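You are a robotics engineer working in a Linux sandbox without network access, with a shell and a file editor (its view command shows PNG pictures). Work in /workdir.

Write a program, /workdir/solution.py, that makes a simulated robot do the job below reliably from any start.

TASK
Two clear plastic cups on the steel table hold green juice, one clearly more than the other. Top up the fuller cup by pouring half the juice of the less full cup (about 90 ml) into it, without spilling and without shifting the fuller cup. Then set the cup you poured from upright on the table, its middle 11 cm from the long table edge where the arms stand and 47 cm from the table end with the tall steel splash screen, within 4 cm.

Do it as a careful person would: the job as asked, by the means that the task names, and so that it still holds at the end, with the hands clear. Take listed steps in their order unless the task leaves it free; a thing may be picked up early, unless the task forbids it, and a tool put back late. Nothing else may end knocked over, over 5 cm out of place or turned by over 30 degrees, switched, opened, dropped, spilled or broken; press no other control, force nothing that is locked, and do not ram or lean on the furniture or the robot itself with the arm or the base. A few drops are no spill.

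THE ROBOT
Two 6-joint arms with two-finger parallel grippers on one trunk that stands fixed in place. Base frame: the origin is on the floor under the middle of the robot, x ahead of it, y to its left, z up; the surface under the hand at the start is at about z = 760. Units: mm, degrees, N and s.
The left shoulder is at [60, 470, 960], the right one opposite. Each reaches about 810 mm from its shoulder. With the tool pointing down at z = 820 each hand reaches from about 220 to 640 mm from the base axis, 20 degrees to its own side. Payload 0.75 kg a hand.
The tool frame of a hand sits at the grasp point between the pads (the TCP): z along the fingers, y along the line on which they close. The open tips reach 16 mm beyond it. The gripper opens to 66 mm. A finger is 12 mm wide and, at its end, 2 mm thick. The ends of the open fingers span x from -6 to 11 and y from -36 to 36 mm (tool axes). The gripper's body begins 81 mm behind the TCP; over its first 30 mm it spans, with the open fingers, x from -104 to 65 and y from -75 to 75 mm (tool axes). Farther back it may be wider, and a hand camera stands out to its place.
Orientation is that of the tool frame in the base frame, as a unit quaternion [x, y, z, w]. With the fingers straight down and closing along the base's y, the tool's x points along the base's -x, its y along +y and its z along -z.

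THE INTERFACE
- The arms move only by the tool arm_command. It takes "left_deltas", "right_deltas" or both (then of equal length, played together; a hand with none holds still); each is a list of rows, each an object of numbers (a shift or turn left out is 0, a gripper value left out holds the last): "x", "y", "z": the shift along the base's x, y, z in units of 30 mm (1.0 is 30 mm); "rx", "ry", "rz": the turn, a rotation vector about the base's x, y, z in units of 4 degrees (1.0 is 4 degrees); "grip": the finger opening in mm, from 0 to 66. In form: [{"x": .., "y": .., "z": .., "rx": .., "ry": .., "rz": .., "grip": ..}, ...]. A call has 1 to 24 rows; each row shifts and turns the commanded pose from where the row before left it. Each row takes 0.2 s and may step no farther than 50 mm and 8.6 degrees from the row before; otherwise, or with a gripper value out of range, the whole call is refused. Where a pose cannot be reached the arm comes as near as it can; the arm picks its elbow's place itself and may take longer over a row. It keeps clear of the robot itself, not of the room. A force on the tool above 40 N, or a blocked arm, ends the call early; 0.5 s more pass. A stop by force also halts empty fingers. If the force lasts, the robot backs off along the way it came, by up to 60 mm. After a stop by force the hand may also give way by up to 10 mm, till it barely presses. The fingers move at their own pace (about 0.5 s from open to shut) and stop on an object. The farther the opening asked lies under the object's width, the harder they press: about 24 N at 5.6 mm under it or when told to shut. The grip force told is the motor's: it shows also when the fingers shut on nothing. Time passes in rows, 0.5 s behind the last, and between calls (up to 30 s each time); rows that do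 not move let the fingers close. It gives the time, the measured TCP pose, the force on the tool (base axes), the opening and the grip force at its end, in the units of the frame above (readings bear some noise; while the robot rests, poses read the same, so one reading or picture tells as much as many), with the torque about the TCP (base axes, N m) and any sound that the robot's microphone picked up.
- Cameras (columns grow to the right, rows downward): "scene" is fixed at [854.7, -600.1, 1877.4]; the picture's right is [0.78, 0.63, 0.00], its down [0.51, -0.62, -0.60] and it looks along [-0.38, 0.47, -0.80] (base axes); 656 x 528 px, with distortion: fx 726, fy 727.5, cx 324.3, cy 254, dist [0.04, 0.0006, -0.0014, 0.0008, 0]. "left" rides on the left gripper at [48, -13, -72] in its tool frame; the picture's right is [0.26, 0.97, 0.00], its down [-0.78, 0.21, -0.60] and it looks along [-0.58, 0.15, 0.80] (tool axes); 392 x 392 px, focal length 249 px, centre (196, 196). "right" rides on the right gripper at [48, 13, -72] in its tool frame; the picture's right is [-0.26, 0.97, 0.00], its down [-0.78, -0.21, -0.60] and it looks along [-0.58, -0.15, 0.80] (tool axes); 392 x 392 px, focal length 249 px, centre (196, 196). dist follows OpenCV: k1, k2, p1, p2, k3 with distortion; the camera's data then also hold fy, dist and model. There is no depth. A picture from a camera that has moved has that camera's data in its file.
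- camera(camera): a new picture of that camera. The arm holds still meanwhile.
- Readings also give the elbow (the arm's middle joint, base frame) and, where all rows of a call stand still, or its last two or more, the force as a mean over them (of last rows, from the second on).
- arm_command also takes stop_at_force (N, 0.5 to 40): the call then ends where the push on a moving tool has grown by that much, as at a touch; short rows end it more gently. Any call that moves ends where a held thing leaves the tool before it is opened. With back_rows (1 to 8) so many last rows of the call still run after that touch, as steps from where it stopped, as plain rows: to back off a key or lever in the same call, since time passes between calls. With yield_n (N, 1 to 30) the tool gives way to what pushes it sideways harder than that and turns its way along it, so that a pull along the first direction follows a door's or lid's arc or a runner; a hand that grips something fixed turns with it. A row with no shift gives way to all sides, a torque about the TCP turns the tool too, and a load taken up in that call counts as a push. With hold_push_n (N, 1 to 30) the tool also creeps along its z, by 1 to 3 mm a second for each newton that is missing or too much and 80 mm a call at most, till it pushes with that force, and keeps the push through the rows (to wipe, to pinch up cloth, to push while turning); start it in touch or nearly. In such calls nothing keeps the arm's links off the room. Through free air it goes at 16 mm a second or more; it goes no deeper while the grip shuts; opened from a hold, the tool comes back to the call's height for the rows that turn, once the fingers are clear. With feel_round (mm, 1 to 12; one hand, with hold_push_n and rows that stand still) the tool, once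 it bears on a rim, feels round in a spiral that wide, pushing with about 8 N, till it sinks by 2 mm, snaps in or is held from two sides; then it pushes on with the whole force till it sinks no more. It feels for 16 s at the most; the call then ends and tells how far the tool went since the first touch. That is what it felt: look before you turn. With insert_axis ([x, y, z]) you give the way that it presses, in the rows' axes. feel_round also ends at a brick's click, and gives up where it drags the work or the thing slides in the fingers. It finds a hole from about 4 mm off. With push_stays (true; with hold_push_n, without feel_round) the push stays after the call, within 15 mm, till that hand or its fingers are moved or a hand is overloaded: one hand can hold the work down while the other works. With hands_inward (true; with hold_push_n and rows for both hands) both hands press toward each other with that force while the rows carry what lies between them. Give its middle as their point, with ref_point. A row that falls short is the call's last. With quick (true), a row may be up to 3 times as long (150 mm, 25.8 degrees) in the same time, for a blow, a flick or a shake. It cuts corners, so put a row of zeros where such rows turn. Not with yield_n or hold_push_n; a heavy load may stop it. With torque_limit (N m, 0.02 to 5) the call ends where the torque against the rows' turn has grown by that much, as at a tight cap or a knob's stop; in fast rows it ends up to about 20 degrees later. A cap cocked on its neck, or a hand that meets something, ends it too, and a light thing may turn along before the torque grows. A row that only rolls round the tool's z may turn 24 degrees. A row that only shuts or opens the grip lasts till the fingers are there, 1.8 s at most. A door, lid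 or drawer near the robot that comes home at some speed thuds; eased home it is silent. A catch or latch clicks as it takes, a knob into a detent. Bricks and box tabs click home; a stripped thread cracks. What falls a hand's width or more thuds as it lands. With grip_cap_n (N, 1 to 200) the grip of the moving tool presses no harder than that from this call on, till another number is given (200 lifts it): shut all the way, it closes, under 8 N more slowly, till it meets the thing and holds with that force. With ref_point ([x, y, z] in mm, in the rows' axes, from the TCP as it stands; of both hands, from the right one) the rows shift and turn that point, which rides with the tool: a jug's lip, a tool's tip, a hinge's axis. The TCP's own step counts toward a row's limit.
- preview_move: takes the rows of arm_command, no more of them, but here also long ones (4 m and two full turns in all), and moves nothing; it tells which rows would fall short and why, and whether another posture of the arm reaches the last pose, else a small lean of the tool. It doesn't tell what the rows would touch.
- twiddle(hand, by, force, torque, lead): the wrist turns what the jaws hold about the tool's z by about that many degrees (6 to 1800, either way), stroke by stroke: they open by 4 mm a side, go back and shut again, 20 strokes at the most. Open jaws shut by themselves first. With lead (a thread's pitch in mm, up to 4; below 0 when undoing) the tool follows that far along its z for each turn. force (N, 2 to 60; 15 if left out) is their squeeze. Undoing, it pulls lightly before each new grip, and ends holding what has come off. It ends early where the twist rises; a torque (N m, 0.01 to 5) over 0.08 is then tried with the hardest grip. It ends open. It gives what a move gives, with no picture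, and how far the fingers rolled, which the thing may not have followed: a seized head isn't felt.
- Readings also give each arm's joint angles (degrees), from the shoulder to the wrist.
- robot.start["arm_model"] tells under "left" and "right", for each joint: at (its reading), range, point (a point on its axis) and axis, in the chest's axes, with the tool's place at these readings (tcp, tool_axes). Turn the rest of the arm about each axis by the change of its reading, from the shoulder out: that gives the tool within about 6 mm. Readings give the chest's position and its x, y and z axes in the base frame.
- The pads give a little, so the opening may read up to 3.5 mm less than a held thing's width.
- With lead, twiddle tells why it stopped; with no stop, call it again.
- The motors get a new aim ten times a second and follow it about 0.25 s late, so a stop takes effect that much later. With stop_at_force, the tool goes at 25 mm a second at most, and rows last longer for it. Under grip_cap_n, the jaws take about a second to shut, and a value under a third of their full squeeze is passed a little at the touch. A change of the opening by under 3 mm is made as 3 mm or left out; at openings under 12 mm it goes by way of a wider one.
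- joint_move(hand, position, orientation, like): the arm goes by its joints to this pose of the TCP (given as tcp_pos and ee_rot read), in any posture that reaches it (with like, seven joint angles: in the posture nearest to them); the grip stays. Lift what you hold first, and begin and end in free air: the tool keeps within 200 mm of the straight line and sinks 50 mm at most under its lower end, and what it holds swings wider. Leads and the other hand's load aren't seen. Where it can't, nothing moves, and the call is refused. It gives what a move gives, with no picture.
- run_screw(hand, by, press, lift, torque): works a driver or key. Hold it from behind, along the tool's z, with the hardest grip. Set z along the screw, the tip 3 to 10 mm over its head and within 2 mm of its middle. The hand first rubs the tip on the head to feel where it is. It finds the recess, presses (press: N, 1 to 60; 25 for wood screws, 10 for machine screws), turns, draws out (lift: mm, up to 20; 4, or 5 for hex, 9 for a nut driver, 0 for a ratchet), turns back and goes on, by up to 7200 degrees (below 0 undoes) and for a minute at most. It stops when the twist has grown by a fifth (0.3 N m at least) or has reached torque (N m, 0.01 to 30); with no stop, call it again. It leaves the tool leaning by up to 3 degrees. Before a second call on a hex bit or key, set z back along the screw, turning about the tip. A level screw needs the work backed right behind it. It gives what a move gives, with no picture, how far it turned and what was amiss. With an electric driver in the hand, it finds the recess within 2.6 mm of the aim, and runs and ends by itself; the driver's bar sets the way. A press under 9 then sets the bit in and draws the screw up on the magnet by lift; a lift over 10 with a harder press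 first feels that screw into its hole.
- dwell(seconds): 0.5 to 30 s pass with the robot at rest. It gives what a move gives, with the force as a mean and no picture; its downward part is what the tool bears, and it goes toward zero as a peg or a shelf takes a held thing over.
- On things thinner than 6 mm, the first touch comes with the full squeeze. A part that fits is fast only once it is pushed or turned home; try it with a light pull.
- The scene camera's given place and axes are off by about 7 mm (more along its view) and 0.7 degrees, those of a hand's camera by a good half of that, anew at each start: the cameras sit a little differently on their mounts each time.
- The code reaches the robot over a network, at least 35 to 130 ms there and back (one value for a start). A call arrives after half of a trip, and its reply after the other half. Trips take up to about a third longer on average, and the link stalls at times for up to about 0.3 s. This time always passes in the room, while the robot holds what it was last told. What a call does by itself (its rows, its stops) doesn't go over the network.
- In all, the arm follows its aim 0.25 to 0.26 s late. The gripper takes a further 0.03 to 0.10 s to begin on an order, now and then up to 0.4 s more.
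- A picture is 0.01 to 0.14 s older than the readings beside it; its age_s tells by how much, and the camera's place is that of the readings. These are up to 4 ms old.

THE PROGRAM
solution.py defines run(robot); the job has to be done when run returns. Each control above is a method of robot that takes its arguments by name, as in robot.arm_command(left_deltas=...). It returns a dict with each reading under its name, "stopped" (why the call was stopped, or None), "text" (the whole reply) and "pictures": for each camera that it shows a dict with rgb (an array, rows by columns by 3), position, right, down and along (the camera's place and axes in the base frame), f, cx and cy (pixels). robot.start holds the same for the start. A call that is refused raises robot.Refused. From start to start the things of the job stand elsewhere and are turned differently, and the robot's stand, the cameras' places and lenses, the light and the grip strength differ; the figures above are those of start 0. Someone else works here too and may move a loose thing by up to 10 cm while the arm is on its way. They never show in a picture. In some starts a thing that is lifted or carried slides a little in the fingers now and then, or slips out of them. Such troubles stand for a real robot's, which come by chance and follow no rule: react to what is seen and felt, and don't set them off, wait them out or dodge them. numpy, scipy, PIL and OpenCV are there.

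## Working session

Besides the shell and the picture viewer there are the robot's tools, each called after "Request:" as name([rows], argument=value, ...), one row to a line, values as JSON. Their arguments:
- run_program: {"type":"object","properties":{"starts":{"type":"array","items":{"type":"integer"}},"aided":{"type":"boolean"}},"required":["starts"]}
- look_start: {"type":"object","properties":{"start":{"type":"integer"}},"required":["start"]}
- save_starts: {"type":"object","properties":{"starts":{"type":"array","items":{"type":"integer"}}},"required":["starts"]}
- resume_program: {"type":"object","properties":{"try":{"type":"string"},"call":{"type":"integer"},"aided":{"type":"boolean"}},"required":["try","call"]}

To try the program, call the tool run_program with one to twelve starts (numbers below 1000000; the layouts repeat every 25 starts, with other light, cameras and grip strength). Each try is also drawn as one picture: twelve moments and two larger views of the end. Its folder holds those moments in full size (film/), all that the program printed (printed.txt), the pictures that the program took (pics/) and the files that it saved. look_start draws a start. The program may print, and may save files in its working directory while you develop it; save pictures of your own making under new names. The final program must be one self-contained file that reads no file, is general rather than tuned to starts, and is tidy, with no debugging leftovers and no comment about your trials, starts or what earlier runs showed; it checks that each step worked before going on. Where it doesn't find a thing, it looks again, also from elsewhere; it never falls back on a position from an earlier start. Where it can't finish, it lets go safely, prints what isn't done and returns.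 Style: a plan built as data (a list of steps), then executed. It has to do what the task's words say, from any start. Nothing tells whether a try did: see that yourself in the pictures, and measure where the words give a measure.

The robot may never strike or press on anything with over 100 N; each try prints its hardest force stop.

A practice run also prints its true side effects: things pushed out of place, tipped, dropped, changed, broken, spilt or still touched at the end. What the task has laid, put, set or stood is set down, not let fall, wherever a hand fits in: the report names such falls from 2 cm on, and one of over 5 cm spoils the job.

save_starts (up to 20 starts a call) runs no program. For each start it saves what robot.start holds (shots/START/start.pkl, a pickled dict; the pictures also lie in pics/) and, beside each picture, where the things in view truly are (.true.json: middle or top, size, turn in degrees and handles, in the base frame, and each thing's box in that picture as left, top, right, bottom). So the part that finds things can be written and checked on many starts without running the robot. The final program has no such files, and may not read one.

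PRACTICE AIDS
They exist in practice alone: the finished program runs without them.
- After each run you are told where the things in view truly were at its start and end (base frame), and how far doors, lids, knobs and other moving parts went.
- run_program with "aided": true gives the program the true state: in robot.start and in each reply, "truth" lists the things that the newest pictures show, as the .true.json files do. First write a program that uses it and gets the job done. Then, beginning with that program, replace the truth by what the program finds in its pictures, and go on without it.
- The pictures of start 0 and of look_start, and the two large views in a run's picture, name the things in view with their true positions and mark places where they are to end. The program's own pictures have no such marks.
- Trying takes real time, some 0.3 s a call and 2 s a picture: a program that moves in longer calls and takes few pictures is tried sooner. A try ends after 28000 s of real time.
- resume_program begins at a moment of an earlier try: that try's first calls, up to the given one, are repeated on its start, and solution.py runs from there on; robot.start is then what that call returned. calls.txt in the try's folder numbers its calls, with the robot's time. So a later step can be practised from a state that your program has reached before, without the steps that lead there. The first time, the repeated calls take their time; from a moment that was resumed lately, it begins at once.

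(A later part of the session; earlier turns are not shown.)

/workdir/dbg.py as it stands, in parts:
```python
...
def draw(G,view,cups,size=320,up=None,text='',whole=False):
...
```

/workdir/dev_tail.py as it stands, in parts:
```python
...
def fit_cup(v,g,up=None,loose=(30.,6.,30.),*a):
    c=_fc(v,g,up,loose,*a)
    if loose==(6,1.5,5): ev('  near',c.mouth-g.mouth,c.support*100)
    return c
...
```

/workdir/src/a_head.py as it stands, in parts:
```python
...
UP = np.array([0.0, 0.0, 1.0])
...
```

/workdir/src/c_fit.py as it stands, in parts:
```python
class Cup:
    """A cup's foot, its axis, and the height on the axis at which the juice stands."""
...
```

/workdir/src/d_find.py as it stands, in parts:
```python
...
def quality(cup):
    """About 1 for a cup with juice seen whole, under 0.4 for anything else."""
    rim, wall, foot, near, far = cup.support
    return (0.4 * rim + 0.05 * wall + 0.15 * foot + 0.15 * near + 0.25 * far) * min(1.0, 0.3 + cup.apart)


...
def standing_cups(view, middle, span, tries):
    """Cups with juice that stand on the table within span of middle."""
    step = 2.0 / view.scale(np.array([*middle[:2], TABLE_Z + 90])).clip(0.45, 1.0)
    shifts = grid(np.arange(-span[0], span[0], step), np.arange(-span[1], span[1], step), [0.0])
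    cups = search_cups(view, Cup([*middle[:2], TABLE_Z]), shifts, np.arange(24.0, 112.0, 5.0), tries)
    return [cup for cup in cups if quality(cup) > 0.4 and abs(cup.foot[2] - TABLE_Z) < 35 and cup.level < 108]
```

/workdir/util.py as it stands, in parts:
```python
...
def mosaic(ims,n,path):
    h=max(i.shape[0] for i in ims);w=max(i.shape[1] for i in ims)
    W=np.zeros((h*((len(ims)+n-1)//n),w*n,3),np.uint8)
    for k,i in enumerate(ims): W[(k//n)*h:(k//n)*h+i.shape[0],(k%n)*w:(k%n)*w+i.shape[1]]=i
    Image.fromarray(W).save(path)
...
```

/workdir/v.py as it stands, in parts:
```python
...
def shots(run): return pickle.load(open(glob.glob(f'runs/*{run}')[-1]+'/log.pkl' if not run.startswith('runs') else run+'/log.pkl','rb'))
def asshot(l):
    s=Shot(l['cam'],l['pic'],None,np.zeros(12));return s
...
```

```bash
cd /workdir && cat src/g_sight.py src/h_table.py src/i_job.py
```

```text
def juice_volume(level, tilt=0.0):
    """Millilitres under a surface that meets the cup's axis at level, with the cup at this tilt."""
    z = np.linspace(0.25, CUP_H - 0.25, 250)
    radius = JUICE_R + TAPER * z
    chord = np.clip((z - level) / max(np.tan(np.radians(tilt)), 0.005) / radius, -1, 1)
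    return float(np.sum(radius ** 2 * (np.arccos(chord) - chord * np.sqrt(1 - chord ** 2)))) * 0.5 / 1000


def brim_level(tilt):
    return CUP_H - (JUICE_R + TAPER * CUP_H) * np.tan(np.radians(tilt))


def level_for(volume, tilt=0.0):
    return min(brentq(lambda level: juice_volume(level, tilt) - volume, -900, 900), brim_level(tilt))


def brim_tilt(volume):
    """The tilt at which this much juice just reaches the lip."""
    return brentq(lambda tilt: juice_volume(brim_level(tilt), tilt) - volume, 0, 88)


class Shot(View):
    """A view whose camera's pose can be corrected: by six joint offsets, a turn and a shift on its mount."""

    def __init__(self, camera, picture, joints, errors):
        super().__init__(picture)
        self.camera, self.joints, self.told = camera, joints, (self.origin, self.axes)
        self.origin, self.axes = self.corrected(errors)

    def corrected(self, errors):
        origin, axes = self.told
        if self.joints is not None:
            (tcp, true_tcp), (tool, true_tool) = arm_pose(self.camera, [self.joints, self.joints + errors[:6]])[2:]
            change = true_tool @ tool.T
            origin, axes = true_tcp + change @ (origin - tcp), change @ axes
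        return origin + axes @ errors[9:], axes @ turned(errors[6:9])


class Sighting:
    """A standing cup in a shot, kept in the camera's frame. Sightings with one label are of a cup that stayed put."""

    labels = count()

    def __init__(self, shot, cup):
        self.shot, self.level, self.quality, self.doubt = shot, cup.level, quality(cup), np.max(cup.doubt[3:5])
        self.offset, self.axis = (cup.foot + 90 * cup.axis - shot.origin) @ shot.axes, cup.axis @ shot.axes
        self.label = next(self.labels)

    @property
    def middle(self):
        return self.shot.origin + self.shot.axes @ self.offset

    @property
    def place(self):
        return self.middle[:2]

    def misfit(self, origin, axes, place):
        """How far it is from standing upright at that place, seen from that pose, in units of its own scatter."""
        miss = origin + axes @ self.offset - [*place, TABLE_Z + 90]
        distance = np.linalg.norm(self.offset)
        ray = axes @ self.offset / distance
        return np.r_[(miss - (miss @ ray) * ray) / 1.5, miss @ ray / (1 + distance / 110),
                     (axes @ self.axis)[:2] / np.radians(0.5 + self.doubt)]


class Calibration:
    """Errors of the arms and cameras, from the rule that cups stand upright and still on the table."""

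    CAMERAS = SIDES + ("scene",)
    SPREAD = np.r_[np.tile(np.repeat([0.5, 1.9, 0.35, 2.5], 3), 2), np.ones(6), np.repeat(0.5, 3), 5, 5, 9]

    def __init__(self):
        self.errors = dict(zip(self.CAMERAS, np.zeros((3, 12))))
        self.sightings, self.places = [], {}

    def solve(self):
        """Fit the errors. A sighting that does not fit its fellows is of a cup that was moved, and is set apart."""
        while self.sightings:
            misses = self.adjust()
            if misses.max() < 6:
                return
            worst = self.sightings[np.argmax(misses)]
            if sum(sighting.label == worst.label for sighting in self.sightings) > 1:
                worst.label = next(Sighting.labels)
            else:
                self.sightings.remove(worst)

    def adjust(self):
        places = {sighting.label: sighting.place for sighting in self.sightings}
        shots = list({id(sighting.shot): sighting.shot for sighting in self.sightings}.values())

        def misfit(x):
            errors, at = dict(zip(self.CAMERAS, x[:36].reshape(3, 12))), dict(zip(places, x[36:].reshape(-1, 2)))
            poses = {shot: shot.corrected(errors[shot.camera]) for shot in shots}
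            return np.concatenate([x[:36] / self.SPREAD] + [s.misfit(*poses[s.shot], at[s.label]) for s in self.sightings])

        fit = least_squares(misfit, np.concatenate([*self.errors.values(), *places.values()]),
                            loss="soft_l1", f_scale=2.0, max_nfev=15, ftol=1e-3)
        self.errors = dict(zip(self.CAMERAS, fit.x[:36].reshape(3, 12)))
        self.places = dict(zip(places, fit.x[36:].reshape(-1, 2)))
        for shot in shots:
            self.correct(shot)
        return np.linalg.norm(fit.fun[36:].reshape(-1, 6)[:, :4], axis=1)

    def correct(self, shot):
        shot.origin, shot.axes = shot.corrected(self.errors[shot.camera])


def looking(side, eyes, target, row, picture_down=UP):
    """Postures that put the hand's camera at each eye, with the target in the picture's middle column at row."""
    ray = unit(target - eyes)
    right = unit(np.cross(picture_down, ray))
    camera = np.stack([right, np.cross(ray, right), ray], -1) @ rot("x", np.degrees(np.arctan((row - 196) / 249)))
    place, axes = camera_mount(side)
    tool = camera @ axes.T
    return joints_for(side, eyes - tool @ place, tool)


def behind_fingers(side, u, v):
    """Whether the open fingers may cover these pixels of their hand's camera."""
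    u = u if side == "left" else 392 - u
    return (v > 106) & (u < 134 - 0.5 * np.maximum(v - 155, 0)) | (u > 254 + 0.13 * (v - 170)) & (v > 148 + 0.3 * (u - 260))


def in_sight(side, q, points, hiders):
    """For each posture and point: whether the hand's camera sees it, past its own fingers and the balls."""
    _, _, tcp, tool = arm_pose(side, q)
    place, axes = camera_mount(side)
    eyes = tcp + tool @ place
    rays = points - eyes[:, None]
    local = rays @ (tool @ axes)
    u, v = np.moveaxis(196 + 249 * local[..., :2] / np.maximum(local[..., 2:], 1), -1, 0)
    seen = (np.abs(u - 196) < 180) & (np.abs(v - 196) < 180) & ~behind_fingers(side, u, v)
    centres = hiders[0] - eyes[:, None]
    along = unit(rays) @ np.swapaxes(centres, 1, 2)
    across = np.sum(centres ** 2, -1)[:, None] - along ** 2
    return seen & ~np.any((across < hiders[1] ** 2) & (along > 0) & (along < np.linalg.norm(rays, axis=-1)[..., None]), -1)


def cup_marks(foot, axis, heights=(0, 60, CUP_H)):
    """Points round a cup, to judge a view by."""
    angle, height = grid(np.arange(8) * np.pi / 4, heights).T
    return Cup(foot, axis).points(WALL_R + TAPER * height, angle, height)


def join_balls(*sets):
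    flat = [(centres.reshape(-1, 3), np.broadcast_to(radii, centres.shape[:-1]).ravel()) for centres, radii in sets]
    return np.concatenate([centres for centres, _ in flat]), np.concatenate([radii for _, radii in flat])


def cup_balls(place):
    return CUP_BALLS[:, :3] + [place[0], place[1], TABLE_Z], CUP_BALLS[:, 3]


# The three lines that meet at the table's corner by the screen: near edge, foot of the screen, its upright edge.
CORNER_LINES = np.array([(0, -240, 0), (170, 0, 0), (0, 0, 300)], float)


def grain(shot):
    """For each pixel, the way that edges run there, as a doubled angle, and how clear they are, up to 1."""
    image = cv2.GaussianBlur(np.sqrt(shot.rgb + 10), (0, 0), 0.7)
    dx, dy = cv2.Sobel(image, -1, 1, 0) / 8, cv2.Sobel(image, -1, 0, 1) / 8
    xx, yy, xy = (cv2.GaussianBlur(term.sum(2), (0, 0), 1.3) for term in (dx * dx, dy * dy, dx * dy))
    field = np.dstack([yy - xx, -2 * xy]) / (xx + yy + 0.06)[..., None]
    if shot.camera in SIDES:
        v, u = np.indices(xx.shape)
        field[behind_fingers(shot.camera, u, v)] = 0
    field[[0, -1]] = field[:, [0, -1]] = 0
    return field.astype(np.float32)


def find_corner(shot, guess, span, step=3.0):
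    """The table's corner within span of the guess, and how well the picture shows it, from 0 to 1."""
    field = grain(shot)
    corners = grid(np.arange(-span[0], span[0], step), np.arange(-span[1], span[1], step), [TABLE_Z]) + [*guess, 0]
    start = shot.project(corners)
    shares = np.linspace(0.08, 1, 20)[:, None]
    scores = np.ones(len(corners))
    for line in CORNER_LINES:
        reach = shot.project(corners + line) - start
        best = np.zeros(len(corners))
        for turn in np.arange(-5.0, 5.1, 1.0):
            arm = reach @ rot("z", turn)[:2, :2]
            pixels = start[:, None] + shares * arm[:, None]
            doubled = 2 * np.arctan2(arm[:, 1:], arm[:, :1])
            a, b = (shot.sample(field[..., k], pixels) for k in (0, 1))
            along, across = a * np.cos(doubled) + b * np.sin(doubled), b * np.cos(doubled) - a * np.sin(doubled)
            best = np.maximum(best, np.maximum(along - 1.5 * np.abs(across), 0).mean(1) * (1 - 0.004 * turn ** 2))
        scores *= best
    k = np.argmax(scores)
    return corners[k], scores[k] ** (1 / 3)


# Looks at the table's corner: hand, place of its camera, heading of the picture's down, row of the corner.
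CORNER_LOOKS = [("left", (450, 250, 1140), 140, 150), ("left", (270, 320, 1190), 0, 70),
                ("right", (300, 80, 1100), 0, 70), ("left", (350, 150, 1140), 120, 150),
                ("left", (150, 300, 1100), 300, 150), ("right", (400, 50, 1140), 250, 110)]
CORNER_SEARCH = (300, 565), (150, 190)
CUP_SEARCH = (240, -575), (250, 360)


class Known:
    """A cup with juice: its latest sighting, and the levels read in it from near by."""

    def __init__(self, name, sighting, levels):
        self.name, self.seen, self.levels, self.lost = name, sighting, levels, False
        self.place, self.checked = sighting.place, 0.0

    @property
    def level(self):
        return float(np.median(self.levels))


def other_side(side):
    return SIDES[1 - SIDES.index(side)]


def apart(a, b):
    return np.linalg.norm(a[:2] - b[:2])


class Cell:
    """The robot at its table: moving about safely, and looking."""

    def __init__(self, robot):
        self.robot, self.readings = robot, dict(robot.start)
        self.arms = {side: Arm(robot, side, self.readings) for side in SIDES}
        self.calibration = Calibration()
        self.first_shots = [self.shot(camera, robot.start) for camera in Calibration.CAMERAS]
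        self.corner_looks, self.corner_rays = list(CORNER_LOOKS), []
        self.corner, self.corner_doubt = None, 40.0
        self.cups, self.hold = [], None
        self.poor_eyes = []

    @property
    def blocks(self):
        if self.corner is None:
            return np.vstack([STAND, UNSURVEYED])
        return np.vstack([STAND, FIXTURES + np.r_[np.repeat(self.corner, 2), self.corner_doubt, 0]])

    @property
    def held(self):
        """Foot and axes of the cup in the hand."""
        return self.hold.cup(*self.arms[self.hold.side].pose)

    def room(self, side, q, keep_clear=NO_BALLS):
        """Room for an empty hand, which keeps above all places where a cup could stand."""
        other = other_side(side)
        balls = arm_balls(other, self.arms[other].joints) if self.hold is None else self.hold.balls(*self.held)
        return arm_room(side, q, np.vstack([self.blocks, CUP_LAYER]), others=join_balls(balls, keep_clear))

    def route(self, side, end):
        """A free way for an empty hand to a posture, or None."""
        start = self.arms[side].joints
        needed = min(self.room(side, np.array([start, end])).min() - 4, 22)

        def raised(q, by):
            return q + [0, -by, 0, 0, 0.5 * by * (q[4] < 100), 0]

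        def tucked(q):
            return np.array([q[0], -8, 92, 0, 88, q[5]])

        stops = [[]] + [[raised(start, a), raised(end, b)] for a, b in ((0, 10), (10, 0), (10, 10), (20, 20), (32, 32))]
        stops += [[raised(start, a), tucked(start), tucked(end), raised(end, b)] for a, b in product((0, 15), repeat=2)]
        for way in stops:
            corners = [start, *way, end]
            path = np.vstack([between(a, b, 14) for a, b in zip(corners, corners[1:])])
            if self.room(side, path).min() >= needed:
                return path
        return None

    def go(self, side, postures, within=None):
        """Go to the first of the postures that has a free way."""
        for q in postures:
            if within is None and np.abs(q - self.arms[side].joints).max() < 2:
                return
            path = self.route(side, q)
            if path is not None:
                self.arms[side].follow(path, within=within)
                return
        raise Failed(f"the {side} arm has no free way")

    def park(self, side, keep_clear=NO_BALLS):
        """Take an empty hand back over the stand."""
        headings = np.array([55, 40, 70, 25, 85, 10]) * JOINT_SIGNS[side][0]
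        postures = np.array([[heading, -18, 102, 0, 90, heading] for heading in headings], float)
        room = np.minimum(self.room(side, postures, keep_clear), 45)
        self.go(side, postures[np.argsort(-room, kind="stable")])

    def eye(self, side):
        tcp, tool = self.arms[side].pose
        return tcp + tool @ camera_mount(side)[0]

    def watch(self, side, scenes, keep_clear=NO_BALLS):
        """Bring a hand's camera to where it best sees the scenes: each is points, their weight and balls in the way."""
        points = np.vstack([scene[0] for scene in scenes])
        middle = (points.min(0) + points.max(0)) / 2
        heading, rise, distance, row = grid(np.arange(0, 360, 15.0), (14, 24, 34, 46, 60),
                                            (240, 300, 370, 450), (80, 150)).T
        eyes = middle + distance[:, None] * (rot("z", heading) @ rot("y", -rise))[..., 0]
        q = looking(side, eyes, middle, row)
        room = self.room(side, q, keep_clear)
        q, eyes, rise, distance, room = (column[room > 18] for column in (q, eyes, rise, distance, room))
        if len(q) == 0:
            raise Failed(f"the {side} hand has no place to look from")
        merit = sum(weight * in_sight(side, q, marks, hiders).mean(1) for marks, weight, hiders in scenes)
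        merit /= sum(scene[1] for scene in scenes)
        sight_lines = middle + np.linspace(0.2, 1, 8)[:, None, None] * (eyes - middle)
        merit -= 0.3 * (clearance(sight_lines, self.blocks).min(0) < 20)
        merit -= (distance - 240) / 1500 + np.abs(rise - 24) / 300 + np.maximum(35 - room, 0) / 100
        for eye in self.poor_eyes:
            merit -= 0.5 * np.exp(-np.sum((eyes - eye) ** 2, 1) / 90 ** 2)
        self.go(side, q[np.argsort(-merit)[:25]])

    def standing_scene(self, place, weight=1.0, hiders=NO_BALLS):
        balls = [cup_balls(cup.place) for cup in self.cups if apart(cup.place, place) > 60]
        return cup_marks([*place, TABLE_Z], UP), weight, join_balls(hiders, *balls)

    def shot(self, camera, reply=None):
        picture = (reply or self.robot.camera(camera=camera))["pictures"][camera]
        joints = self.arms[camera].read_joints if camera in SIDES else None
        return Shot(camera, picture, joints, self.calibration.errors[camera])

    def calibrate(self):
        self.calibration.solve()
        for side, arm in self.arms.items():
            arm.offsets = self.calibration.errors[side][:6]

    def corner_estimates(self):
        places = []
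        for shot, offset in self.corner_rays:
            self.calibration.correct(shot)
            ray = shot.axes @ offset
            places.append((shot.origin + ray * (TABLE_Z - shot.origin[2]) / ray[2])[:2])
        return places

    def settle_corner(self, tolerance):
        """Take the corner from the two looks that agree best, if they agree well enough."""
        pair = min(combinations(self.corner_estimates(), 2), key=lambda pair: apart(*pair), default=None)
        if pair is None or apart(*pair) > tolerance:
            return False
        self.corner = np.mean(pair, 0)
        return True

    def find_table(self, tolerance=60.0):
        """Find the corner of the table's near edge and its end with the screen."""
        while not self.settle_corner(tolerance):
            if not self.corner_looks:
                self.corner_looks = list(CORNER_LOOKS)
                raise Failed("the table's corner was not found")
            side, eye, heading, row = self.corner_looks.pop(0)
            guess = np.median(self.corner_estimates() or [CORNER_SEARCH[0]], 0)
            shifts = grid(*[(0, -35, 35)] * 3)
            q = looking(side, eye + shifts, np.r_[guess + [20, -20], TABLE_Z + 20], row, rot("z", heading)[:, 0])
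            if side == "right" or self.calibration.sightings:
                self.park(other_side(side))
            room = self.room(side, q)
            order = np.argsort(np.linalg.norm(shifts, axis=1) / 10 - np.minimum(room, 25))
            if room.max() > 10:
                self.go(side, q[order][room[order] > 10])
                shot = self.shot(side)
                corner, clearness = find_corner(shot, *CORNER_SEARCH)
                if clearness > 0.42:
                    self.corner_rays.append((shot, (corner - shot.origin) @ shot.axes))

    def scan(self, shot, middle, span, tries):
        """Sightings of the cups with juice that stand free on the table within span of middle."""
        fixtures = FIXTURES + np.r_[np.repeat(self.corner, 2), 0, 0]
        return [Sighting(shot, cup) for cup in standing_cups(shot, middle, span, tries)
                if cup.support[RIM] > 0.25 and clearance(cup.foot + 60 * cup.axis, fixtures) > 10]

    def find_cups(self):
        """Find the two cups in the first pictures and look at them with both hands, till each was seen twice."""
        middle, span = self.corner + CUP_SEARCH[0], CUP_SEARCH[1]
        sightings = [sighting for shot in self.first_shots for sighting in self.scan(shot, middle, span, 10)]
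        for looks in range(7):
            groups = self.two_best(sightings)
            near = [[sighting for sighting in group if sighting.shot not in self.first_shots] for group in groups]
            if any(sighting.shot.camera == "left" for group in near for sighting in group):
                self.corner_doubt = 0.0
            self.settle_corner(np.inf)
            if len(near) == 2 and min(map(len, near)) >= (2 if looks < 5 else 1):
                break
            if looks == 6:
                raise Failed("two cups with juice were not found")
            scenes = [self.standing_scene(group[-1].place, 1 / (1 + len(seen)),
                                          join_balls(NO_BALLS, *[cup_balls(g[-1].place) for g in groups if g is not group]))
                      for group, seen in zip(groups, near)]
            if len(groups) < 2 or looks > 3:
                scenes += [self.standing_scene(middle + shift, 0.4) for shift in grid((-130, 60), (-130, 130))]
            side = SIDES[looks % 2]
            self.park(other_side(side))
            self.watch(side, scenes)
            self.poor_eyes.append(self.eye(side))
            sightings += self.scan(self.shot(side), middle, span, 10)
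        self.poor_eyes = []
        near.sort(key=lambda group: np.median([sighting.level for sighting in group]))
        self.cups = [Known(name, group[-1], [sighting.level for sighting in group])
                     for name, group in zip(("less full cup", "fuller cup"), near)]
        if self.cups[1].level - self.cups[0].level < 5:
            raise Failed("neither cup is clearly fuller")

    def two_best(self, sightings):
        """Group the sightings by cup, keep the two surest groups, and calibrate by them."""
        groups = {}
        for sighting in sightings:
            self.calibration.correct(sighting.shot)
        for sighting in sorted(sightings, key=lambda sighting: -sighting.quality):
            leader = min(groups, key=lambda leader: apart(leader.place, sighting.place), default=None)
            if leader is None or apart(leader.place, sighting.place) > 65:
                leader = sighting
            groups.setdefault(leader, []).append(sighting)

        def sureness(group):
            return sum(s.quality ** 2 * (1 if s.shot in self.first_shots else 3) for s in group)

        best = [sorted(group, key=sightings.index) for group in sorted(groups.values(), key=sureness, reverse=True)[:2]]
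        for group in best:
            label = next(Sighting.labels)
            for sighting in group:
                sighting.label = label
        self.calibration.sightings = sum(best, [])
        self.calibrate()
        return best

    def spot(self, shot, known, levels, spans=(20, 125)):
        """A sighting of a known cup with its level between the levels, near its place or where it was moved to."""
        rivals = [cup.place for cup in self.cups if cup is not known and not cup.lost]
        for span in spans:
            for sighting in self.scan(shot, known.place, (span, span), 3 if span < 50 else 8):
                if (sighting.quality > 0.45 and levels[0] < sighting.level < levels[1]
                        and all(apart(sighting.place, place) > 60 for place in rivals)):
                    return sighting
        return None

    def note(self, known, sighting, stayed=False):
        """Take in a sighting from a new posture. Gives how far the cup is from where it was thought to be."""
        if stayed or apart(sighting.place, known.place) < 15 and not known.lost:
            sighting.label = known.seen.label
        self.calibration.sightings.append(sighting)
        self.calibrate()
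        before = known.place
        known.place = self.calibration.places.get(sighting.label, sighting.place)
        known.seen, known.lost, known.checked = sighting, False, self.readings["t"]
        return apart(known.place, before)

    def locate(self, known, levels, sides):
        """Look for a cup from one place after another."""
        for side in sides:
            if self.hold is None:
                self.park(other_side(side))
            around = [self.standing_scene(known.place + shift, 0.25) for shift in grid((-55, 55), (-55, 55))]
            self.watch(side, [self.standing_scene(known.place)] + around * known.lost)
            sighting = self.spot(self.shot(side), known, levels)
            if sighting is not None:
                self.note(known, sighting)
                return
            self.poor_eyes.append(self.eye(side))
        raise Failed(f"the {known.name} was not found standing on the table")
```

```bash
cd /workdir && cat src/j_pour.py; cat dev_tail.py
```

```text
GOAL = np.array([110.0, -470.0])  # from the table's corner by the screen
GOAL_TOLERANCE = 40.0
ML_PER_DEGREE = 10.0


class Job(Cell):
    """The steps of the job. Each one checks its result, and raises Failed where that is not right."""

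    def __init__(self, robot):
        super().__init__(robot)
        self.pinch = self.grasp_heading = self.way = self.pour_place = None
        self.near_cup = None
        self.tilt, self.poured, self.pours = 0.0, 0.0, 0
        self.topped_up = self.in_place = False

    @property
    def source(self):
        return self.cups[0]

    @property
    def receiver(self):
        return self.cups[1]

    @property
    def observer(self):
        return other_side(self.pinch.side)

    @property
    def volume(self):
        """What the less full cup held at first."""
        return juice_volume(self.source.level)

    @property
    def source_levels(self):
        level = level_for(max(self.volume - self.poured, 5))
        return level - (25 if self.pours and not self.topped_up else 9), level + 9

    @property
    def receiver_levels(self):
        most = level_for(juice_volume(self.receiver.level) + self.volume) if self.pours else self.receiver.level
        return self.receiver.level - 6, most + 6

    @property
    def goal(self):
        """The place asked for, shifted within its tolerance if the fuller cup stands too near."""
        goal = self.corner + GOAL
        away = goal - self.receiver.place
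        return goal + unit(away) * np.clip(125 - np.linalg.norm(away), 0, 0.6 * GOAL_TOLERANCE)

    def confirm_table(self):
        self.find_table(30.0)

    def reach(self):
        """Choose a grasp, bring that hand over the less full cup, and see that the cup is still there."""
        if self.source.lost:
            first = SIDES[0] if self.pinch is None else self.pinch.side
            self.locate(self.source, self.source_levels, (first, other_side(first)) * 2)
        plan = plan_grasp(self.source.place, self.goal, self.receiver.place, self.blocks,
                          plan_rest if self.topped_up else plan_pour)
        if plan is None:
            self.source.lost = True
            raise Failed("no grasp leaves room for the job")
        self.pinch, self.grasp_heading = plan
        side, pose = self.pinch.side, standing(self.source.place, self.grasp_heading)
        over = self.pinch.joints(*pose, STAND_OFF)
        self.park(self.observer, join_balls(arm_balls(side, over), self.pinch.balls(*pose)))
        self.go(side, [over], within=4)
        shot = self.shot(side)
        sighting = self.spot(shot, self.source, self.source_levels)
        if sighting is None:
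            self.source.lost = True
            raise Failed("the less full cup is not where it was")
        if self.note(self.source, sighting) > 10:
            raise Failed("the less full cup stands elsewhere than thought")

    def grasp(self):
        """Pinch the cup's rim, with a last look before the fingers go astride it."""
        side, axes = self.pinch.side, rot("z", self.grasp_heading)
        arm, foot = self.arms[side], self.source.seen.middle - 90 * UP
        self.near_cup, self.in_place = side, False
        arm.grip(46)
        tcp, tool = self.pinch.tool(foot, axes)
        arm.follow(arm.straight(tcp - 45 * tool[:, 2], tool), (12, 3), within=2)
        guess = Cup(foot, UP, level_for(max(self.volume - self.poured, 5)))
        shot = self.shot(side)
        cup = max((fit_cup(shot, guess, None, (6, 1.5, 5), reaches) for reaches in ((5, 4, 3, 2, 2), (14, 9, 6, 4, 3, 2, 2))),
                  key=lambda cup: cup.support[RIM])
        if cup.support[RIM] < 0.35 or np.linalg.norm(cup.mouth - guess.mouth) > 12:
            raise Failed("the cup's rim is not under the fingers")
        arm.follow(arm.straight(*self.pinch.tool(cup.mouth - CUP_H * UP, axes)), (12, 3), within=2)
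        arm.grip(0)
        if not 1.5 < arm["finger_gap"] < 14:
            raise Failed("the fingers did not close on the rim")
        self.hold = self.pinch

    def move_cup(self, feet, axes, pace, within=None, rest=0):
        self.arms[self.hold.side].follow(self.hold.joints(feet, axes), pace, within, rest)
        if not self.holding():
            raise Failed("the cup has slipped out of the fingers")

    def holding(self):
        return self.hold is not None and self.arms[self.hold.side]["finger_gap"] > 1.0

    def held_at(self):
        """Place and heading of the held cup."""
        foot, axes = self.held
        return foot[:2], np.degrees(np.arctan2(axes[1, 0], axes[0, 0]))

    def raise_to(self, height, within=4):
        place, heading = self.held_at()
        feet = between(self.held[0], [*place, TABLE_Z + height], 6)
        self.move_cup(feet[1:], rot("z", np.full(5, heading)), (10, 3), within)

    def lift(self):
        self.raise_to(HEIGHTS[0])

    def take_to(self, place, way):
        if abs(self.held[0][2] - TABLE_Z - way.height) > 12:
            self.raise_to(way.height)
        self.move_cup(*carrying(*self.held_at(), place, way), (14, 4), within=4)

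    def swept(self, place, way):
        """Balls of the arm and the cup on a carry, rise and descent included."""
        feet, axes = carrying(*self.held_at(), place, way)
        ends = [self.hold.balls(*standing(place, way.heading, height)) for height in (0, way.height / 2)]
        return join_balls(self.hold.balls(feet, axes), *ends)

    def held_scene(self, foot, axes, weight):
        centres, radii = self.hold.balls(foot, axes)
        arm = centres[FINGER_BALLS:-len(CUP_BALLS)], radii[FINGER_BALLS:-len(CUP_BALLS)] - 6
        return cup_marks(foot, axes[:, 2]), weight, join_balls(arm, cup_balls(self.receiver.place))

    def receiver_scene(self, foot, axes, weight):
        centres, radii = self.hold.balls(foot, axes)
        return cup_marks([*self.receiver.place, TABLE_Z], UP), weight, (centres, radii - 6)

    def find_held(self, shot, wide):
        """The held cup in a shot, or None. A wide search also finds it when it has swung in the fingers."""
        foot, axes = self.held
        level = level_for(max(self.volume - self.poured, 5), angle_between(axes[:, 2], UP))
        guess, pivot = Cup(foot, axes[:, 2], level), self.arms[self.hold.side].pose[0]
        near = fit_cup(shot, guess, UP, (4.0, 2.0, 10.0))
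        cups = search_cups(shot, guess, grid(*[np.arange(-15, 16, 3.0)] * 3), [level], 3, UP, (6.0, 3.0, 15.0))
        if wide and max(map(quality, cups + [near])) < 0.65:
            for swing in (-24, -16, -8, 8, 16, 24):
                turn = turned(swing * axes[:, 0])
                cups += search_cups(shot, Cup(pivot + turn @ (foot - pivot), turn @ axes[:, 2]),
                                    grid(*[np.arange(-16, 17, 4.0)] * 3), [level], 2, UP, (8.0, 6.0, 20.0))
        cups = [cup for cup in cups if quality(cup) > quality(near) + 0.1 and apart(cup.mouth, guess.mouth) < 35]
        cup = max(cups, key=quality, default=near)
        return cup if quality(cup) > 0.45 and cup.support[RIM] > 0.25 else None

    def see_held(self, shot):
        """Find the held cup and take in how it sits in the hand, trusting the picture less along its line of sight."""
        cup = self.find_held(shot, wide=self.tilt == 0)
        if cup is not None:
            foot, axes = self.held
            tcp, tool = self.arms[self.hold.side].pose
            sight = cup.mouth - shot.origin
            distrust = np.clip(np.linalg.norm(sight) / 600 + 2 * (0.7 - quality(cup)), 0.1, 0.9)
            gain = np.clip(4 * quality(cup) - 1.6, 0, 1) * (np.eye(3) - distrust * np.outer(unit(sight), unit(sight)))
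            mouth = foot + CUP_H * axes[:, 2]
            mouth += gain @ (cup.mouth - mouth)
            axes = aligning(axes[:, 2], unit(axes[:, 2] + gain @ (cup.axis - axes[:, 2]))) @ axes
            self.hold = Hold(self.hold.side, (tcp - mouth + CUP_H * axes[:, 2]) @ axes, axes.T @ tool)
        return cup

    def has_slid(self, shot):
        cup = self.find_held(shot, wide=False)
        foot, axes = self.held
        return cup is not None and quality(cup) > 0.55 and shot.aside(cup.mouth, foot + CUP_H * axes[:, 2]) > 11

    def see_receiver(self, new_posture=False):
        """Check that the fuller cup is in its place and read its level. Gives the shot."""
        receiver = self.receiver
        expected, slack = (np.r_[receiver.place, TABLE_Z + 90], 13) if new_posture else (receiver.seen.middle, 5)
        for _ in range(2):
            shot = self.shot(self.observer)
            sighting = self.spot(shot, receiver, self.receiver_levels, spans=(16,))
            if sighting is not None and shot.aside(sighting.middle, expected) < slack:
                break
        else:
            receiver.lost = True
            self.poor_eyes.append(self.eye(self.observer))
            raise Failed("the fuller cup is not seen where it was")
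        if new_posture:
            self.note(receiver, sighting, stayed=True)
        receiver.checked = self.readings["t"]
        if self.pours:
            self.poured = juice_volume(sighting.level) - juice_volume(receiver.level)
        else:
            receiver.levels.append(sighting.level)
        return shot

    def carry(self):
        """Have the free hand watch the fuller cup, and bring the held cup beside it."""
        if self.receiver.lost:
            self.locate(self.receiver, self.receiver_levels, [self.observer] * 3)
        self.way = way = plan_pour(self.hold, *self.held_at(), self.goal, self.receiver.place, self.blocks)
        if way.room < LEAST_ROOM:
            self.put_back()
            raise Failed("this grasp leaves no room to pour")
        poses = pouring(self.receiver.place, way.heading, np.array([0, 25, 50, 72, 80.0]), way.height)
        scenes = [self.held_scene(poses[0][k], poses[1][k], weight) for k, weight in ((0, 0.5), (2, 1), (3, 1))]
        scenes += [self.receiver_scene(poses[0][k], poses[1][k], weight) for k, weight in ((0, 1), (2, 1), (3, 2))]
        scenes.append(self.receiver_scene(*self.held, 2))
        self.watch(self.observer, scenes, join_balls(self.hold.balls(*poses), self.swept(poses[0][0], way)))
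        self.see_receiver(new_posture=True)
        self.take_to(pouring(self.receiver.place, way.heading, 0.0)[0], way)

    def tip(self, tilt, pace, rest=0):
        """Turn the held cup to a tilt, with its lip over the fuller cup."""
        tilts = np.linspace(self.tilt, tilt, 12)
        self.tilt = max(self.tilt, tilt)
        self.move_cup(*pouring(self.pour_place, self.way.heading, tilts, self.way.height), (10, pace), 4, rest)
        self.tilt = tilt

    def pour(self):
        """Tilt by small steps, watching the level in the fuller cup, till half the juice is over."""
        self.pour_place, seen = self.receiver.place, []
        for tilt in (0.0, 25.0, 45.0):
            self.tip(tilt, 3.0)
            shot = self.see_receiver()
            if tilt > 0 and seen[0] and self.has_slid(shot):
                raise Failed("the cup has slid in the fingers")
            seen.append(self.see_held(shot) is not None)
        if not any(seen):
            self.poor_eyes.append(self.eye(self.observer))
            raise Failed("the held cup is not seen well enough to pour")
        self.pours += 1
        tilt, limit = brim_tilt(self.volume - max(self.poured, 0)) - 2, brim_tilt(self.volume / 2) + 3 + 2 * self.pours
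        for _ in range(24):
            before = self.poured
            self.tip(min(tilt, limit), 0.8, rest=3)
            shot = self.see_receiver()
            flow, missing = self.poured - before, self.volume / 2 - self.poured
            if missing < 1.5 + 0.2 * flow or (tilt > limit + 2 and flow < 1):
                break
            if self.pours < 3 and self.has_slid(shot):
                raise Failed("the cup has slid in the fingers")
            tilt += np.clip((missing - 0.7 * flow) / ML_PER_DEGREE, 0.4 * (flow < 2.5), 2.0)
        self.right_cup()

    def right_cup(self):
        """Turn the cup back, letting the last drops fall into the other."""
        if self.tilt > 48:
            self.tip(48.0, 2.0, rest=4)
        self.tip(0.0, 3.0)

    def check_pour(self):
        """Measure what the one cup has gained and the other has lost."""
        cup = self.see_held(self.see_receiver())
        lost = self.poured if cup is None else self.volume - juice_volume(cup.level)
        if abs(lost - self.poured) > 20:
            print(f"the less full cup seems to have lost {lost:.0f} ml, the fuller one to have gained {self.poured:.0f}")
        if max(self.poured, lost - 10) < self.volume / 2 - 8:
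            raise Failed(f"only {self.poured:.0f} ml have gone over")
        self.topped_up = True

    def bring(self):
        """Carry the cup to over its place."""
        if self.receiver.lost or self.readings["t"] - self.receiver.checked > 20:
            self.locate(self.receiver, self.receiver_levels, [self.observer] * 3)
        self.way = way = plan_rest(self.hold, *self.held_at(), self.goal, self.receiver.place, self.blocks)
        if way.room < LEAST_ROOM:
            self.put_back()
            raise Failed("this grasp leaves no room to set the cup down")
        self.take_clear(self.goal, way)

    def take_clear(self, place, way):
        """Carry the cup, with the free hand out of its way."""
        swept = self.swept(place, way)
        if ball_gap(arm_balls(self.observer, self.arms[self.observer].joints), swept) < 25:
            self.park(self.observer, swept)
        self.take_to(place, way)
        if way.height > HEIGHTS[0]:
            self.raise_to(HEIGHTS[0])

    def set_down(self):
        """See how the cup hangs, lower it till the table bears it, and let go."""
        goal, heading = self.goal, self.way.heading
        pose = standing(goal, heading, 15)
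        leaving = arm_balls(self.hold.side, self.hold.joints(*pose, STAND_OFF))
        for _ in range(2):
            self.watch(self.observer, [self.held_scene(*pose, 1)], join_balls(self.hold.balls(*pose), leaving))
            if self.see_held(self.shot(self.observer)) is not None:
                self.move_cup(*standing(goal, [heading], 20.0), (8, 2), within=3)
                self.see_held(self.shot(self.observer))
                break
            self.poor_eyes.append(self.eye(self.observer))
        self.lower(goal, heading)
        self.let_go()

    def lower(self, place, heading):
        """Go down in small steps till the arm lags behind and the table pushes back."""
        arm, free = self.arms[self.hold.side], []
        self.move_cup(*standing(place, [heading], 13.0), (8, 2))
        for height in np.arange(9.0, -25.0, -3.0):
            self.move_cup(*standing(place, [heading], height), (8, 2))
            push, lag = arm["contact_force"][2], self.held[0][2] - TABLE_Z - height
            if height < 1 and (push - np.median(free) > 5 and lag > 1.5 or lag > 7):
                return
            free.append(push)
        raise Failed("the table was not felt under the cup")

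    def let_go(self):
        """Open the fingers and draw them back from the rim."""
        arm = self.arms[self.near_cup]
        if self.hold is not None:
            self.source.place = self.held[0][:2]
        arm.grip(42)
        self.hold, self.tilt, self.source.lost = None, 0.0, True
        tcp, tool = arm.pose
        back = np.clip((TABLE_Z + CUP_H + 50 - tcp[2]) / max(-tool[2, 2], 0.4), 20, STAND_OFF)
        arm.follow(arm.straight(tcp - back * tool[:, 2], tool), (10, 3))
        self.near_cup = None
        arm.grip(66)

    def put_back(self):
        """Stand the held cup on a free place: at the goal, or else near where it was taken."""
        places = [self.goal] + list(self.source.place + grid((0, 40, -40), (0, 40, -40)))
        ways = [plan_rest(self.hold, *self.held_at(), place, self.receiver.place, self.blocks) for place in places]
        k = np.argmax([min(way.room, 10) - 100 * (place[0] < self.corner[0] + 45) for way, place in zip(ways, places)])
        self.take_clear(places[k], ways[k])
        self.lower(places[k], ways[k].heading)
        self.let_go()

    def check_place(self):
        """See that the cup stands upright at the goal."""
        self.park(self.pinch.side)
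        sighting = self.spot(self.shot(self.observer), self.source, self.source_levels)
        if sighting is None:
            self.locate(self.source, self.source_levels, (self.observer, self.pinch.side) * 2)
        else:
            self.note(self.source, sighting)
        miss = apart(self.source.place, self.corner + GOAL)
        if miss > 0.75 * GOAL_TOLERANCE:
            raise Failed(f"the cup stands {miss:.0f} mm from its place")
        self.in_place = True

    def clear(self):
        for side in SIDES:
            self.park(side)

    def recover(self):
        """After a failure: an upright cup in the hand, or an open hand clear of the cup."""
        if self.holding():
            if self.tilt > 0:
                self.right_cup()
        elif self.near_cup is not None:
            self.let_go()

    def wind_up(self):
        """Put the cup down if it is held, and take the hands back."""
        self.recover()
        if self.hold is not None:
            self.put_back()
        self.clear()


class Step(NamedTuple):
    """One step: what it does, what it needs, and the step to go on from when it fails."""

    name: str
    action: Callable
    again_from: str
    needs_cup: bool = False
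    for_pour: bool = False


PLAN = [
    Step("find the table", Job.find_table, "find the table"),
    Step("find the cups", Job.find_cups, "find the cups"),
    Step("confirm the table", Job.confirm_table, "confirm the table"),
    Step("reach", Job.reach, "reach"),
    Step("grasp", Job.grasp, "reach"),
    Step("lift", Job.lift, "lift", needs_cup=True),
    Step("carry", Job.carry, "carry", needs_cup=True, for_pour=True),
    Step("pour", Job.pour, "carry", needs_cup=True, for_pour=True),
    Step("check the pour", Job.check_pour, "carry", needs_cup=True, for_pour=True),
    Step("bring", Job.bring, "bring", needs_cup=True),
    Step("set down", Job.set_down, "bring", needs_cup=True),
    Step("check the place", Job.check_place, "reach"),
    Step("clear the hands", Job.clear, "clear the hands"),
]
TRIES = 5


def run(robot):
    job, names = Job(robot), [step.name for step in PLAN]
    failures, k, troubled = dict.fromkeys(names, 0), 0, False
    while k < len(PLAN) and failures[PLAN[k].name] < TRIES:
        step = PLAN[k]
        try:
            if troubled:
                job.recover()
                troubled = False
            if step.needs_cup and job.hold is None:
                k = names.index("reach")
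                continue
            if not (step.for_pour and job.topped_up):
                step.action(job)
            k += 1
        except (Failed, robot.Refused) as trouble:
            print(f"{step.name}: {trouble}")
            failures[step.name] += 1
            troubled = True
            if failures[step.name] < TRIES:
                k = names.index(step.again_from)
    if k < len(PLAN):
        try:
            job.wind_up()
        except (Failed, robot.Refused) as trouble:
            print(f"winding up: {trouble}")
        print("not done: " + ", ".join(names[k:]))
    if job.pours:
        print(f"poured {job.poured:.0f} ml of {job.volume:.0f} ml")
    if job.in_place:
        print(f"the cup stands {apart(job.source.place, job.corner + GOAL):.0f} mm from its place")


import pickle as _pk, time as _tm, traceback as _tb
LOG=[];EV=[];_run=run
np.set_printoptions(precision=1,suppress=True,linewidth=200)
def tcups(r): return [(t['centre'],t.get('tilt')) for t in (r.truth or []) if t['name']=='plastic cup' and t['centre'][0]<720 and t['centre'][1]<330][:2]
def ev(*a): EV.append(' '.join(str(x) for x in a))
class Spy:
    def __init__(s,r): s._r=r;s.start=r.start;s.Refused=r.Refused;s.truth=r.start.get('truth');s.t=0;s.fmax=0;s.step=''
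    def camera(s,camera):
        r=s._r.camera(camera=camera);s.truth=r.get('truth');s.t=r.get('t',s.t);return r
    def arm_command(s,**k):
        r=s._r.arm_command(**k);s.t=r['t'];s.last=r
        s.fmax=max(s.fmax,*(np.linalg.norm(r[h+'_contact_force']) for h in SIDES))
        if 'sound' in r['text'] or r['stopped']: ev('TEXT',s.t,r['stopped'],[l for l in r['text'].split('\n') if 'sound' in l])
        return r
def _wrap(cls,name,after):
    f=getattr(cls,name)
    def g(self,*a,**k):
        r=f(self,*a,**k);after(self,r,*a,**k);return r
    setattr(cls,name,g)
def _shot(j,s,*a,**k):
    LOG.append(dict(step=j.robot.step,cam=s.camera,t=j.robot.t,truth=tcups(j.robot),joints=s.joints,told=s.told,pic=dict(rgb=s.rgb.astype(np.uint8),position=s.origin,right=s.axes[:,0],down=s.axes[:,1],along=s.axes[:,2],f=s.focal[0],fy=s.focal[1],cx=s.centre[0]+.5,cy=s.centre[1]+.5,dist=s.dist),held=j.held if getattr(j,'hold',None) else None))
    ev(' shot',len(LOG)-1,s.camera,'t%.0f'%j.robot.t,tcups(j.robot))
_wrap(Cell,'shot',_shot)
_wrap(Cell,'scan',lambda j,r,s,*a:ev('  scan',s.camera,[(x.middle,'L%.1f q%.2f'%(x.level,x.quality)) for x in r]))
_wrap(Job,'find_held',lambda j,c,shot,wide:ev('  held',j.held[0]+62.5*j.held[1][:,2],'tilt %.1f'%angle_between(j.held[1][:,2],UP),c and (c.mouth-j.held[0]-CUP_H*j.held[1][:,2],'a%.0f d%.1f L%.1f q%.2f'%(shot.aside(c.mouth,j.held[0]+CUP_H*j.held[1][:,2]),angle_between(c.axis,j.held[1][:,2]),c.level,quality(c))),'gap',j.arms[j.hold.side]['finger_gap'],'poured %.0f'%j.poured))
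_wrap(Job,'move_cup',lambda j,r,f,*a,**k:ev('  low %.0f'%(f[0][2]-760),j.held[0],j.arms[j.hold.side]['contact_force']) if j.robot.step=='set down' else None)
_fc=fit_cup
def fit_cup(v,g,up=None,loose=(30.,6.,30.),*a):
    c=_fc(v,g,up,loose,*a)
    if loose==(6,1.5,5): ev('  near',c.mouth-g.mouth,c.support*100)
    return c
def _step(st):
    def act(j):
        j.robot.step=st.name;ev('STEP',st.name,'t%.0f'%j.robot.t);t=_tm.process_time()
        try: st.action(j)
        except Failed as e: ev('FAILED',e);raise
        ev(' ok cpu%.1f'%(_tm.process_time()-t),{'find the table':lambda:j.corner_estimates(),'confirm the table':lambda:(j.corner_estimates(),j.corner),'reach':lambda:(j.pinch.side,j.grasp_heading,'pitch %.0f'%angle_between(j.pinch.axes[:,2],-UP)),'grasp':lambda:j.arms[j.pinch.side]['finger_gap'],'carry':lambda:j.way,'bring':lambda:j.way}.get(st.name,lambda:'')())
    return st._replace(action=act)
PLAN=[_step(s) for s in PLAN]
def run(robot):
    robot=Spy(robot)
    try: _run(robot)
    finally:
        ev('fmax %.0f'%robot.fmax);open('ev.txt','w').write('\n'.join(EV).replace('array','').replace('np.float64','')+'\n');_pk.dump(LOG,open('log.pkl','wb'))
```

```bash
cd /workdir && cat v.py dbg.py util.py; python3 v.py 310 4 5 9 11
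```

```text
import sys
from dbg import *
G=lib();globals().update(G)
def shots(run): return pickle.load(open(glob.glob(f'runs/*{run}')[-1]+'/log.pkl' if not run.startswith('runs') else run+'/log.pkl','rb'))
def asshot(l):
    s=Shot(l['cam'],l['pic'],None,np.zeros(12));return s
if __name__=='__main__':
    L=shots(sorted(glob.glob('runs/*_start'+sys.argv[1]))[-1]);ims=[]
    for k in map(int,sys.argv[2:]):
        im=L[k]['pic']['rgb'].copy();im=cv2.resize(im,(392,int(392*im.shape[0]/im.shape[1])));cv2.putText(im,f"{k} {L[k]['step']}",(3,385),0,.5,(255,0,0),1);ims.append(im)
    mosaic(ims,min(4,len(ims)),'pics/m.png')
from util import *
import glob
def lib(*names):
    g={}
    for f in sorted(glob.glob('/workdir/src/*.py')):
        if not names or f.split('/')[-1][0] in names: exec(compile(open(f).read(),f,'exec'),g)
    return g
def draw(G,view,cups,size=320,up=None,text='',whole=False):
    if whole: lo=np.zeros(2);k=size/view.rgb.shape[0];sz=(int(view.rgb.shape[1]*k),size)
    else:
        P=np.vstack([view.project(c.points(50,np.linspace(0,6.3,12),z)) for c in cups for z in (0,125)])
        m=(P.min(0)+P.max(0))/2;w=np.ptp(P,axis=0).max()*1.1;k=size/w;lo=m-w/2;sz=(size,size)
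    im=cv2.warpAffine(view.rgb.astype(np.uint8),np.array([[k,0,-lo[0]*k],[0,k,-lo[1]*k]]),sz,flags=cv2.INTER_CUBIC)
    for i,c in enumerate(cups):
        u=c.axis if up is None else up
        s=G['outline_samples'](c,view,u);px=(view.project(G['outline_points'](c,u,*s))-lo)*k
        for j,(p,kd) in enumerate(zip(px,s[0])):
            if j%2==0: cv2.circle(im,tuple(int(v) for v in np.round(p*4)),4,[(255,0,0),(255,0,255),(255,128,0),(0,0,255),(0,90,255)][kd],-1,cv2.LINE_AA,2)
    for i,t in enumerate(text.split('\n')):
        cv2.putText(im,t,(2,12+13*i),0,.4,(0,0,0),3);cv2.putText(im,t,(2,12+13*i),0,.4,(255,255,0),1)
    return im
np.set_printoptions(precision=2,suppress=True,linewidth=170)
import pickle, json, numpy as np, cv2
from PIL import Image
def load(s): return pickle.load(open(f'/workdir/shots/{s}/start.pkl','rb'))
def truth(s):
    out=[]
    for c in ['scene','left','right']:
        for th in json.load(open(f'/workdir/shots/{s}/pics/000_{c}.true.json'))['things']:
            if not any(o['name']==th['name'] and o.get('centre')==th.get('centre') for o in out): out.append(th)
    return out
def layout(s):
    T=truth(s); tab=[t for t in T if t['name']=='steel table'][0]['top']
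    cups=[np.array(t['centre'][:2]) for t in T if t['name']=='plastic cup']
    return cups[0],cups[1],np.array(tab[:2])
def proj(p,X):
    X=np.atleast_2d(X)-np.asarray(p['position'])
    x=X@np.asarray(p['right']);y=X@np.asarray(p['down']);z=X@np.asarray(p['along'])
    x=x/z;y=y/z
    if 'dist' in p:
        k1,k2,p1,p2,k3=p['dist'];r2=x*x+y*y;g=1+k1*r2+k2*r2*r2+k3*r2**3
        x,y=x*g+2*p1*x*y+p2*(r2+2*x*x),y*g+p1*(r2+2*y*y)+2*p2*x*y
    return np.stack([p['f']*x+p['cx'],p.get('fy',p['f'])*y+p['cy']],1)
def mosaic(ims,n,path):
    h=max(i.shape[0] for i in ims);w=max(i.shape[1] for i in ims)
    W=np.zeros((h*((len(ims)+n-1)//n),w*n,3),np.uint8)
    for k,i in enumerate(ims): W[(k//n)*h:(k//n)*h+i.shape[0],(k%n)*w:(k%n)*w+i.shape[1]]=i
    Image.fromarray(W).save(path)
def ray(p,u):
    K=np.array([[p['f'],0,p['cx']],[0,p.get('fy',p['f']),p['cy']],[0,0,1]])
    n=cv2.undistortPoints(np.array(u,float).reshape(-1,1,2),K,np.array(p.get('dist',np.zeros(5)),float)).reshape(-1,2)
    v=n[:,:1]*np.asarray(p['right'])+n[:,1:]*np.asarray(p['down'])+np.asarray(p['along'])
    return v/np.linalg.norm(v,axis=1,keepdims=True)
```

View /workdir/pics/m.png

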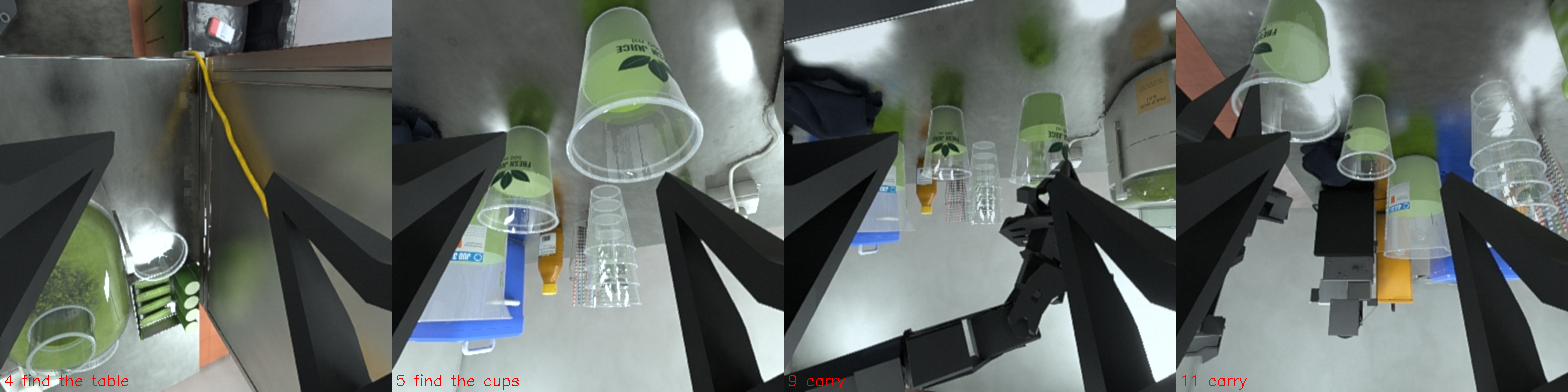

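```bash
cd /workdir && cat > t11.py <<'E'
from v import *
L=shots(sorted(glob.glob('runs/*_start310'))[-1])
ims=[]
for k in (5,9):
    s=asshot(L[k]);print(s.origin,s.axes[:,2],L[k]['told'][0],L[k]['told'][1][:,2],L[k]['joints'])
    cups=standing_cups(s,np.array([450,-30.]),(250,300),10)
    for c in cups:
        print(c.foot,c.axis,c.level,c.support,c.doubt,quality(c))
        ims.append(draw(G,s,[c],380))
    for p,lv in (((408,51),52.4),((477,-117),74.2)):
        c=fit_cup(s,Cup([*p,760],UP,lv),None,(12,4,30));print(' from truth',c.foot,c.axis,c.level,c.support,quality(c))
        if k==5: ims.append(draw(G,s,[Cup([*p,760],UP,lv)],380,text='truth'))
mosaic(ims,3,'pics/m.png')
E
python3 t11.py
```

```text
[255.8  77.6 993.5] [ 0.8  -0.45 -0.39] [255.8  77.6 993.5] [ 0.8  -0.45 -0.39] [-65.2  16.   94.1  23.9  47.5 -33.3]
[ 480.84 -154.14  764.36] [ 0.04 -0.02  1.  ] 81.88379415387571 [0.82 0.04 0.8  0.31 1.  ] [0.32 0.35 0.21 0.11 0.11 0.14] 0.7461152162014231
[ 558.37 -232.82  749.04] [ 0.11 -0.09  0.99] 56.2374718826741 [0.65 0.21 0.53 0.13 0.94] [0.79 0.91 0.35 0.23 0.22 0.24] 0.4240181088064551
 from truth [413.12  38.31 758.06] [-0.01  0.07  1.  ] 47.410567580884766 [0.1  0.   0.12 0.08 0.24] 0.12270425259958406
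 from truth [ 482.12 -120.75  752.12] [ 0.08 -0.03  1.  ] 69.18856245581347 [0.18 0.21 0.   0.1  0.14] 0.11373413282131384
[ 32.66  38.67 988.29] [ 0.97 -0.25 -0.08] [ 26.2  36.1 986.5] [ 0.96 -0.27 -0.12] [-102.1   17.9   95.    50.    71.3  -90.8]
[ 700.43 -235.79  759.06] [ 0.14 -0.03  0.99] 17.117876219676532 [0.93 0.04 0.71 0.84 0.26] [2.12 1.23 0.42 0.27 0.27 0.38] 0.6048957177888425
[ 645.34 -192.26  761.5 ] [-0.11  0.04  0.99] 56.09426140340541 [0.72 0.57 0.07 0.52 0.54] [3.02 1.03 0.57 0.29 0.25 0.52] 0.5405939580133129
 from truth [416.98  41.63 761.57] [-0.06  0.02  1.  ] 47.397855788014624 [0.21 0.14 0.   0.   0.14] 0.12425997425997427
 from truth [ 498.82 -111.77  766.49] [-0.13  0.01  0.99] 73.97543139681521 [0.32 0.11 0.   0.06 0.16] 0.17176795164219452
```

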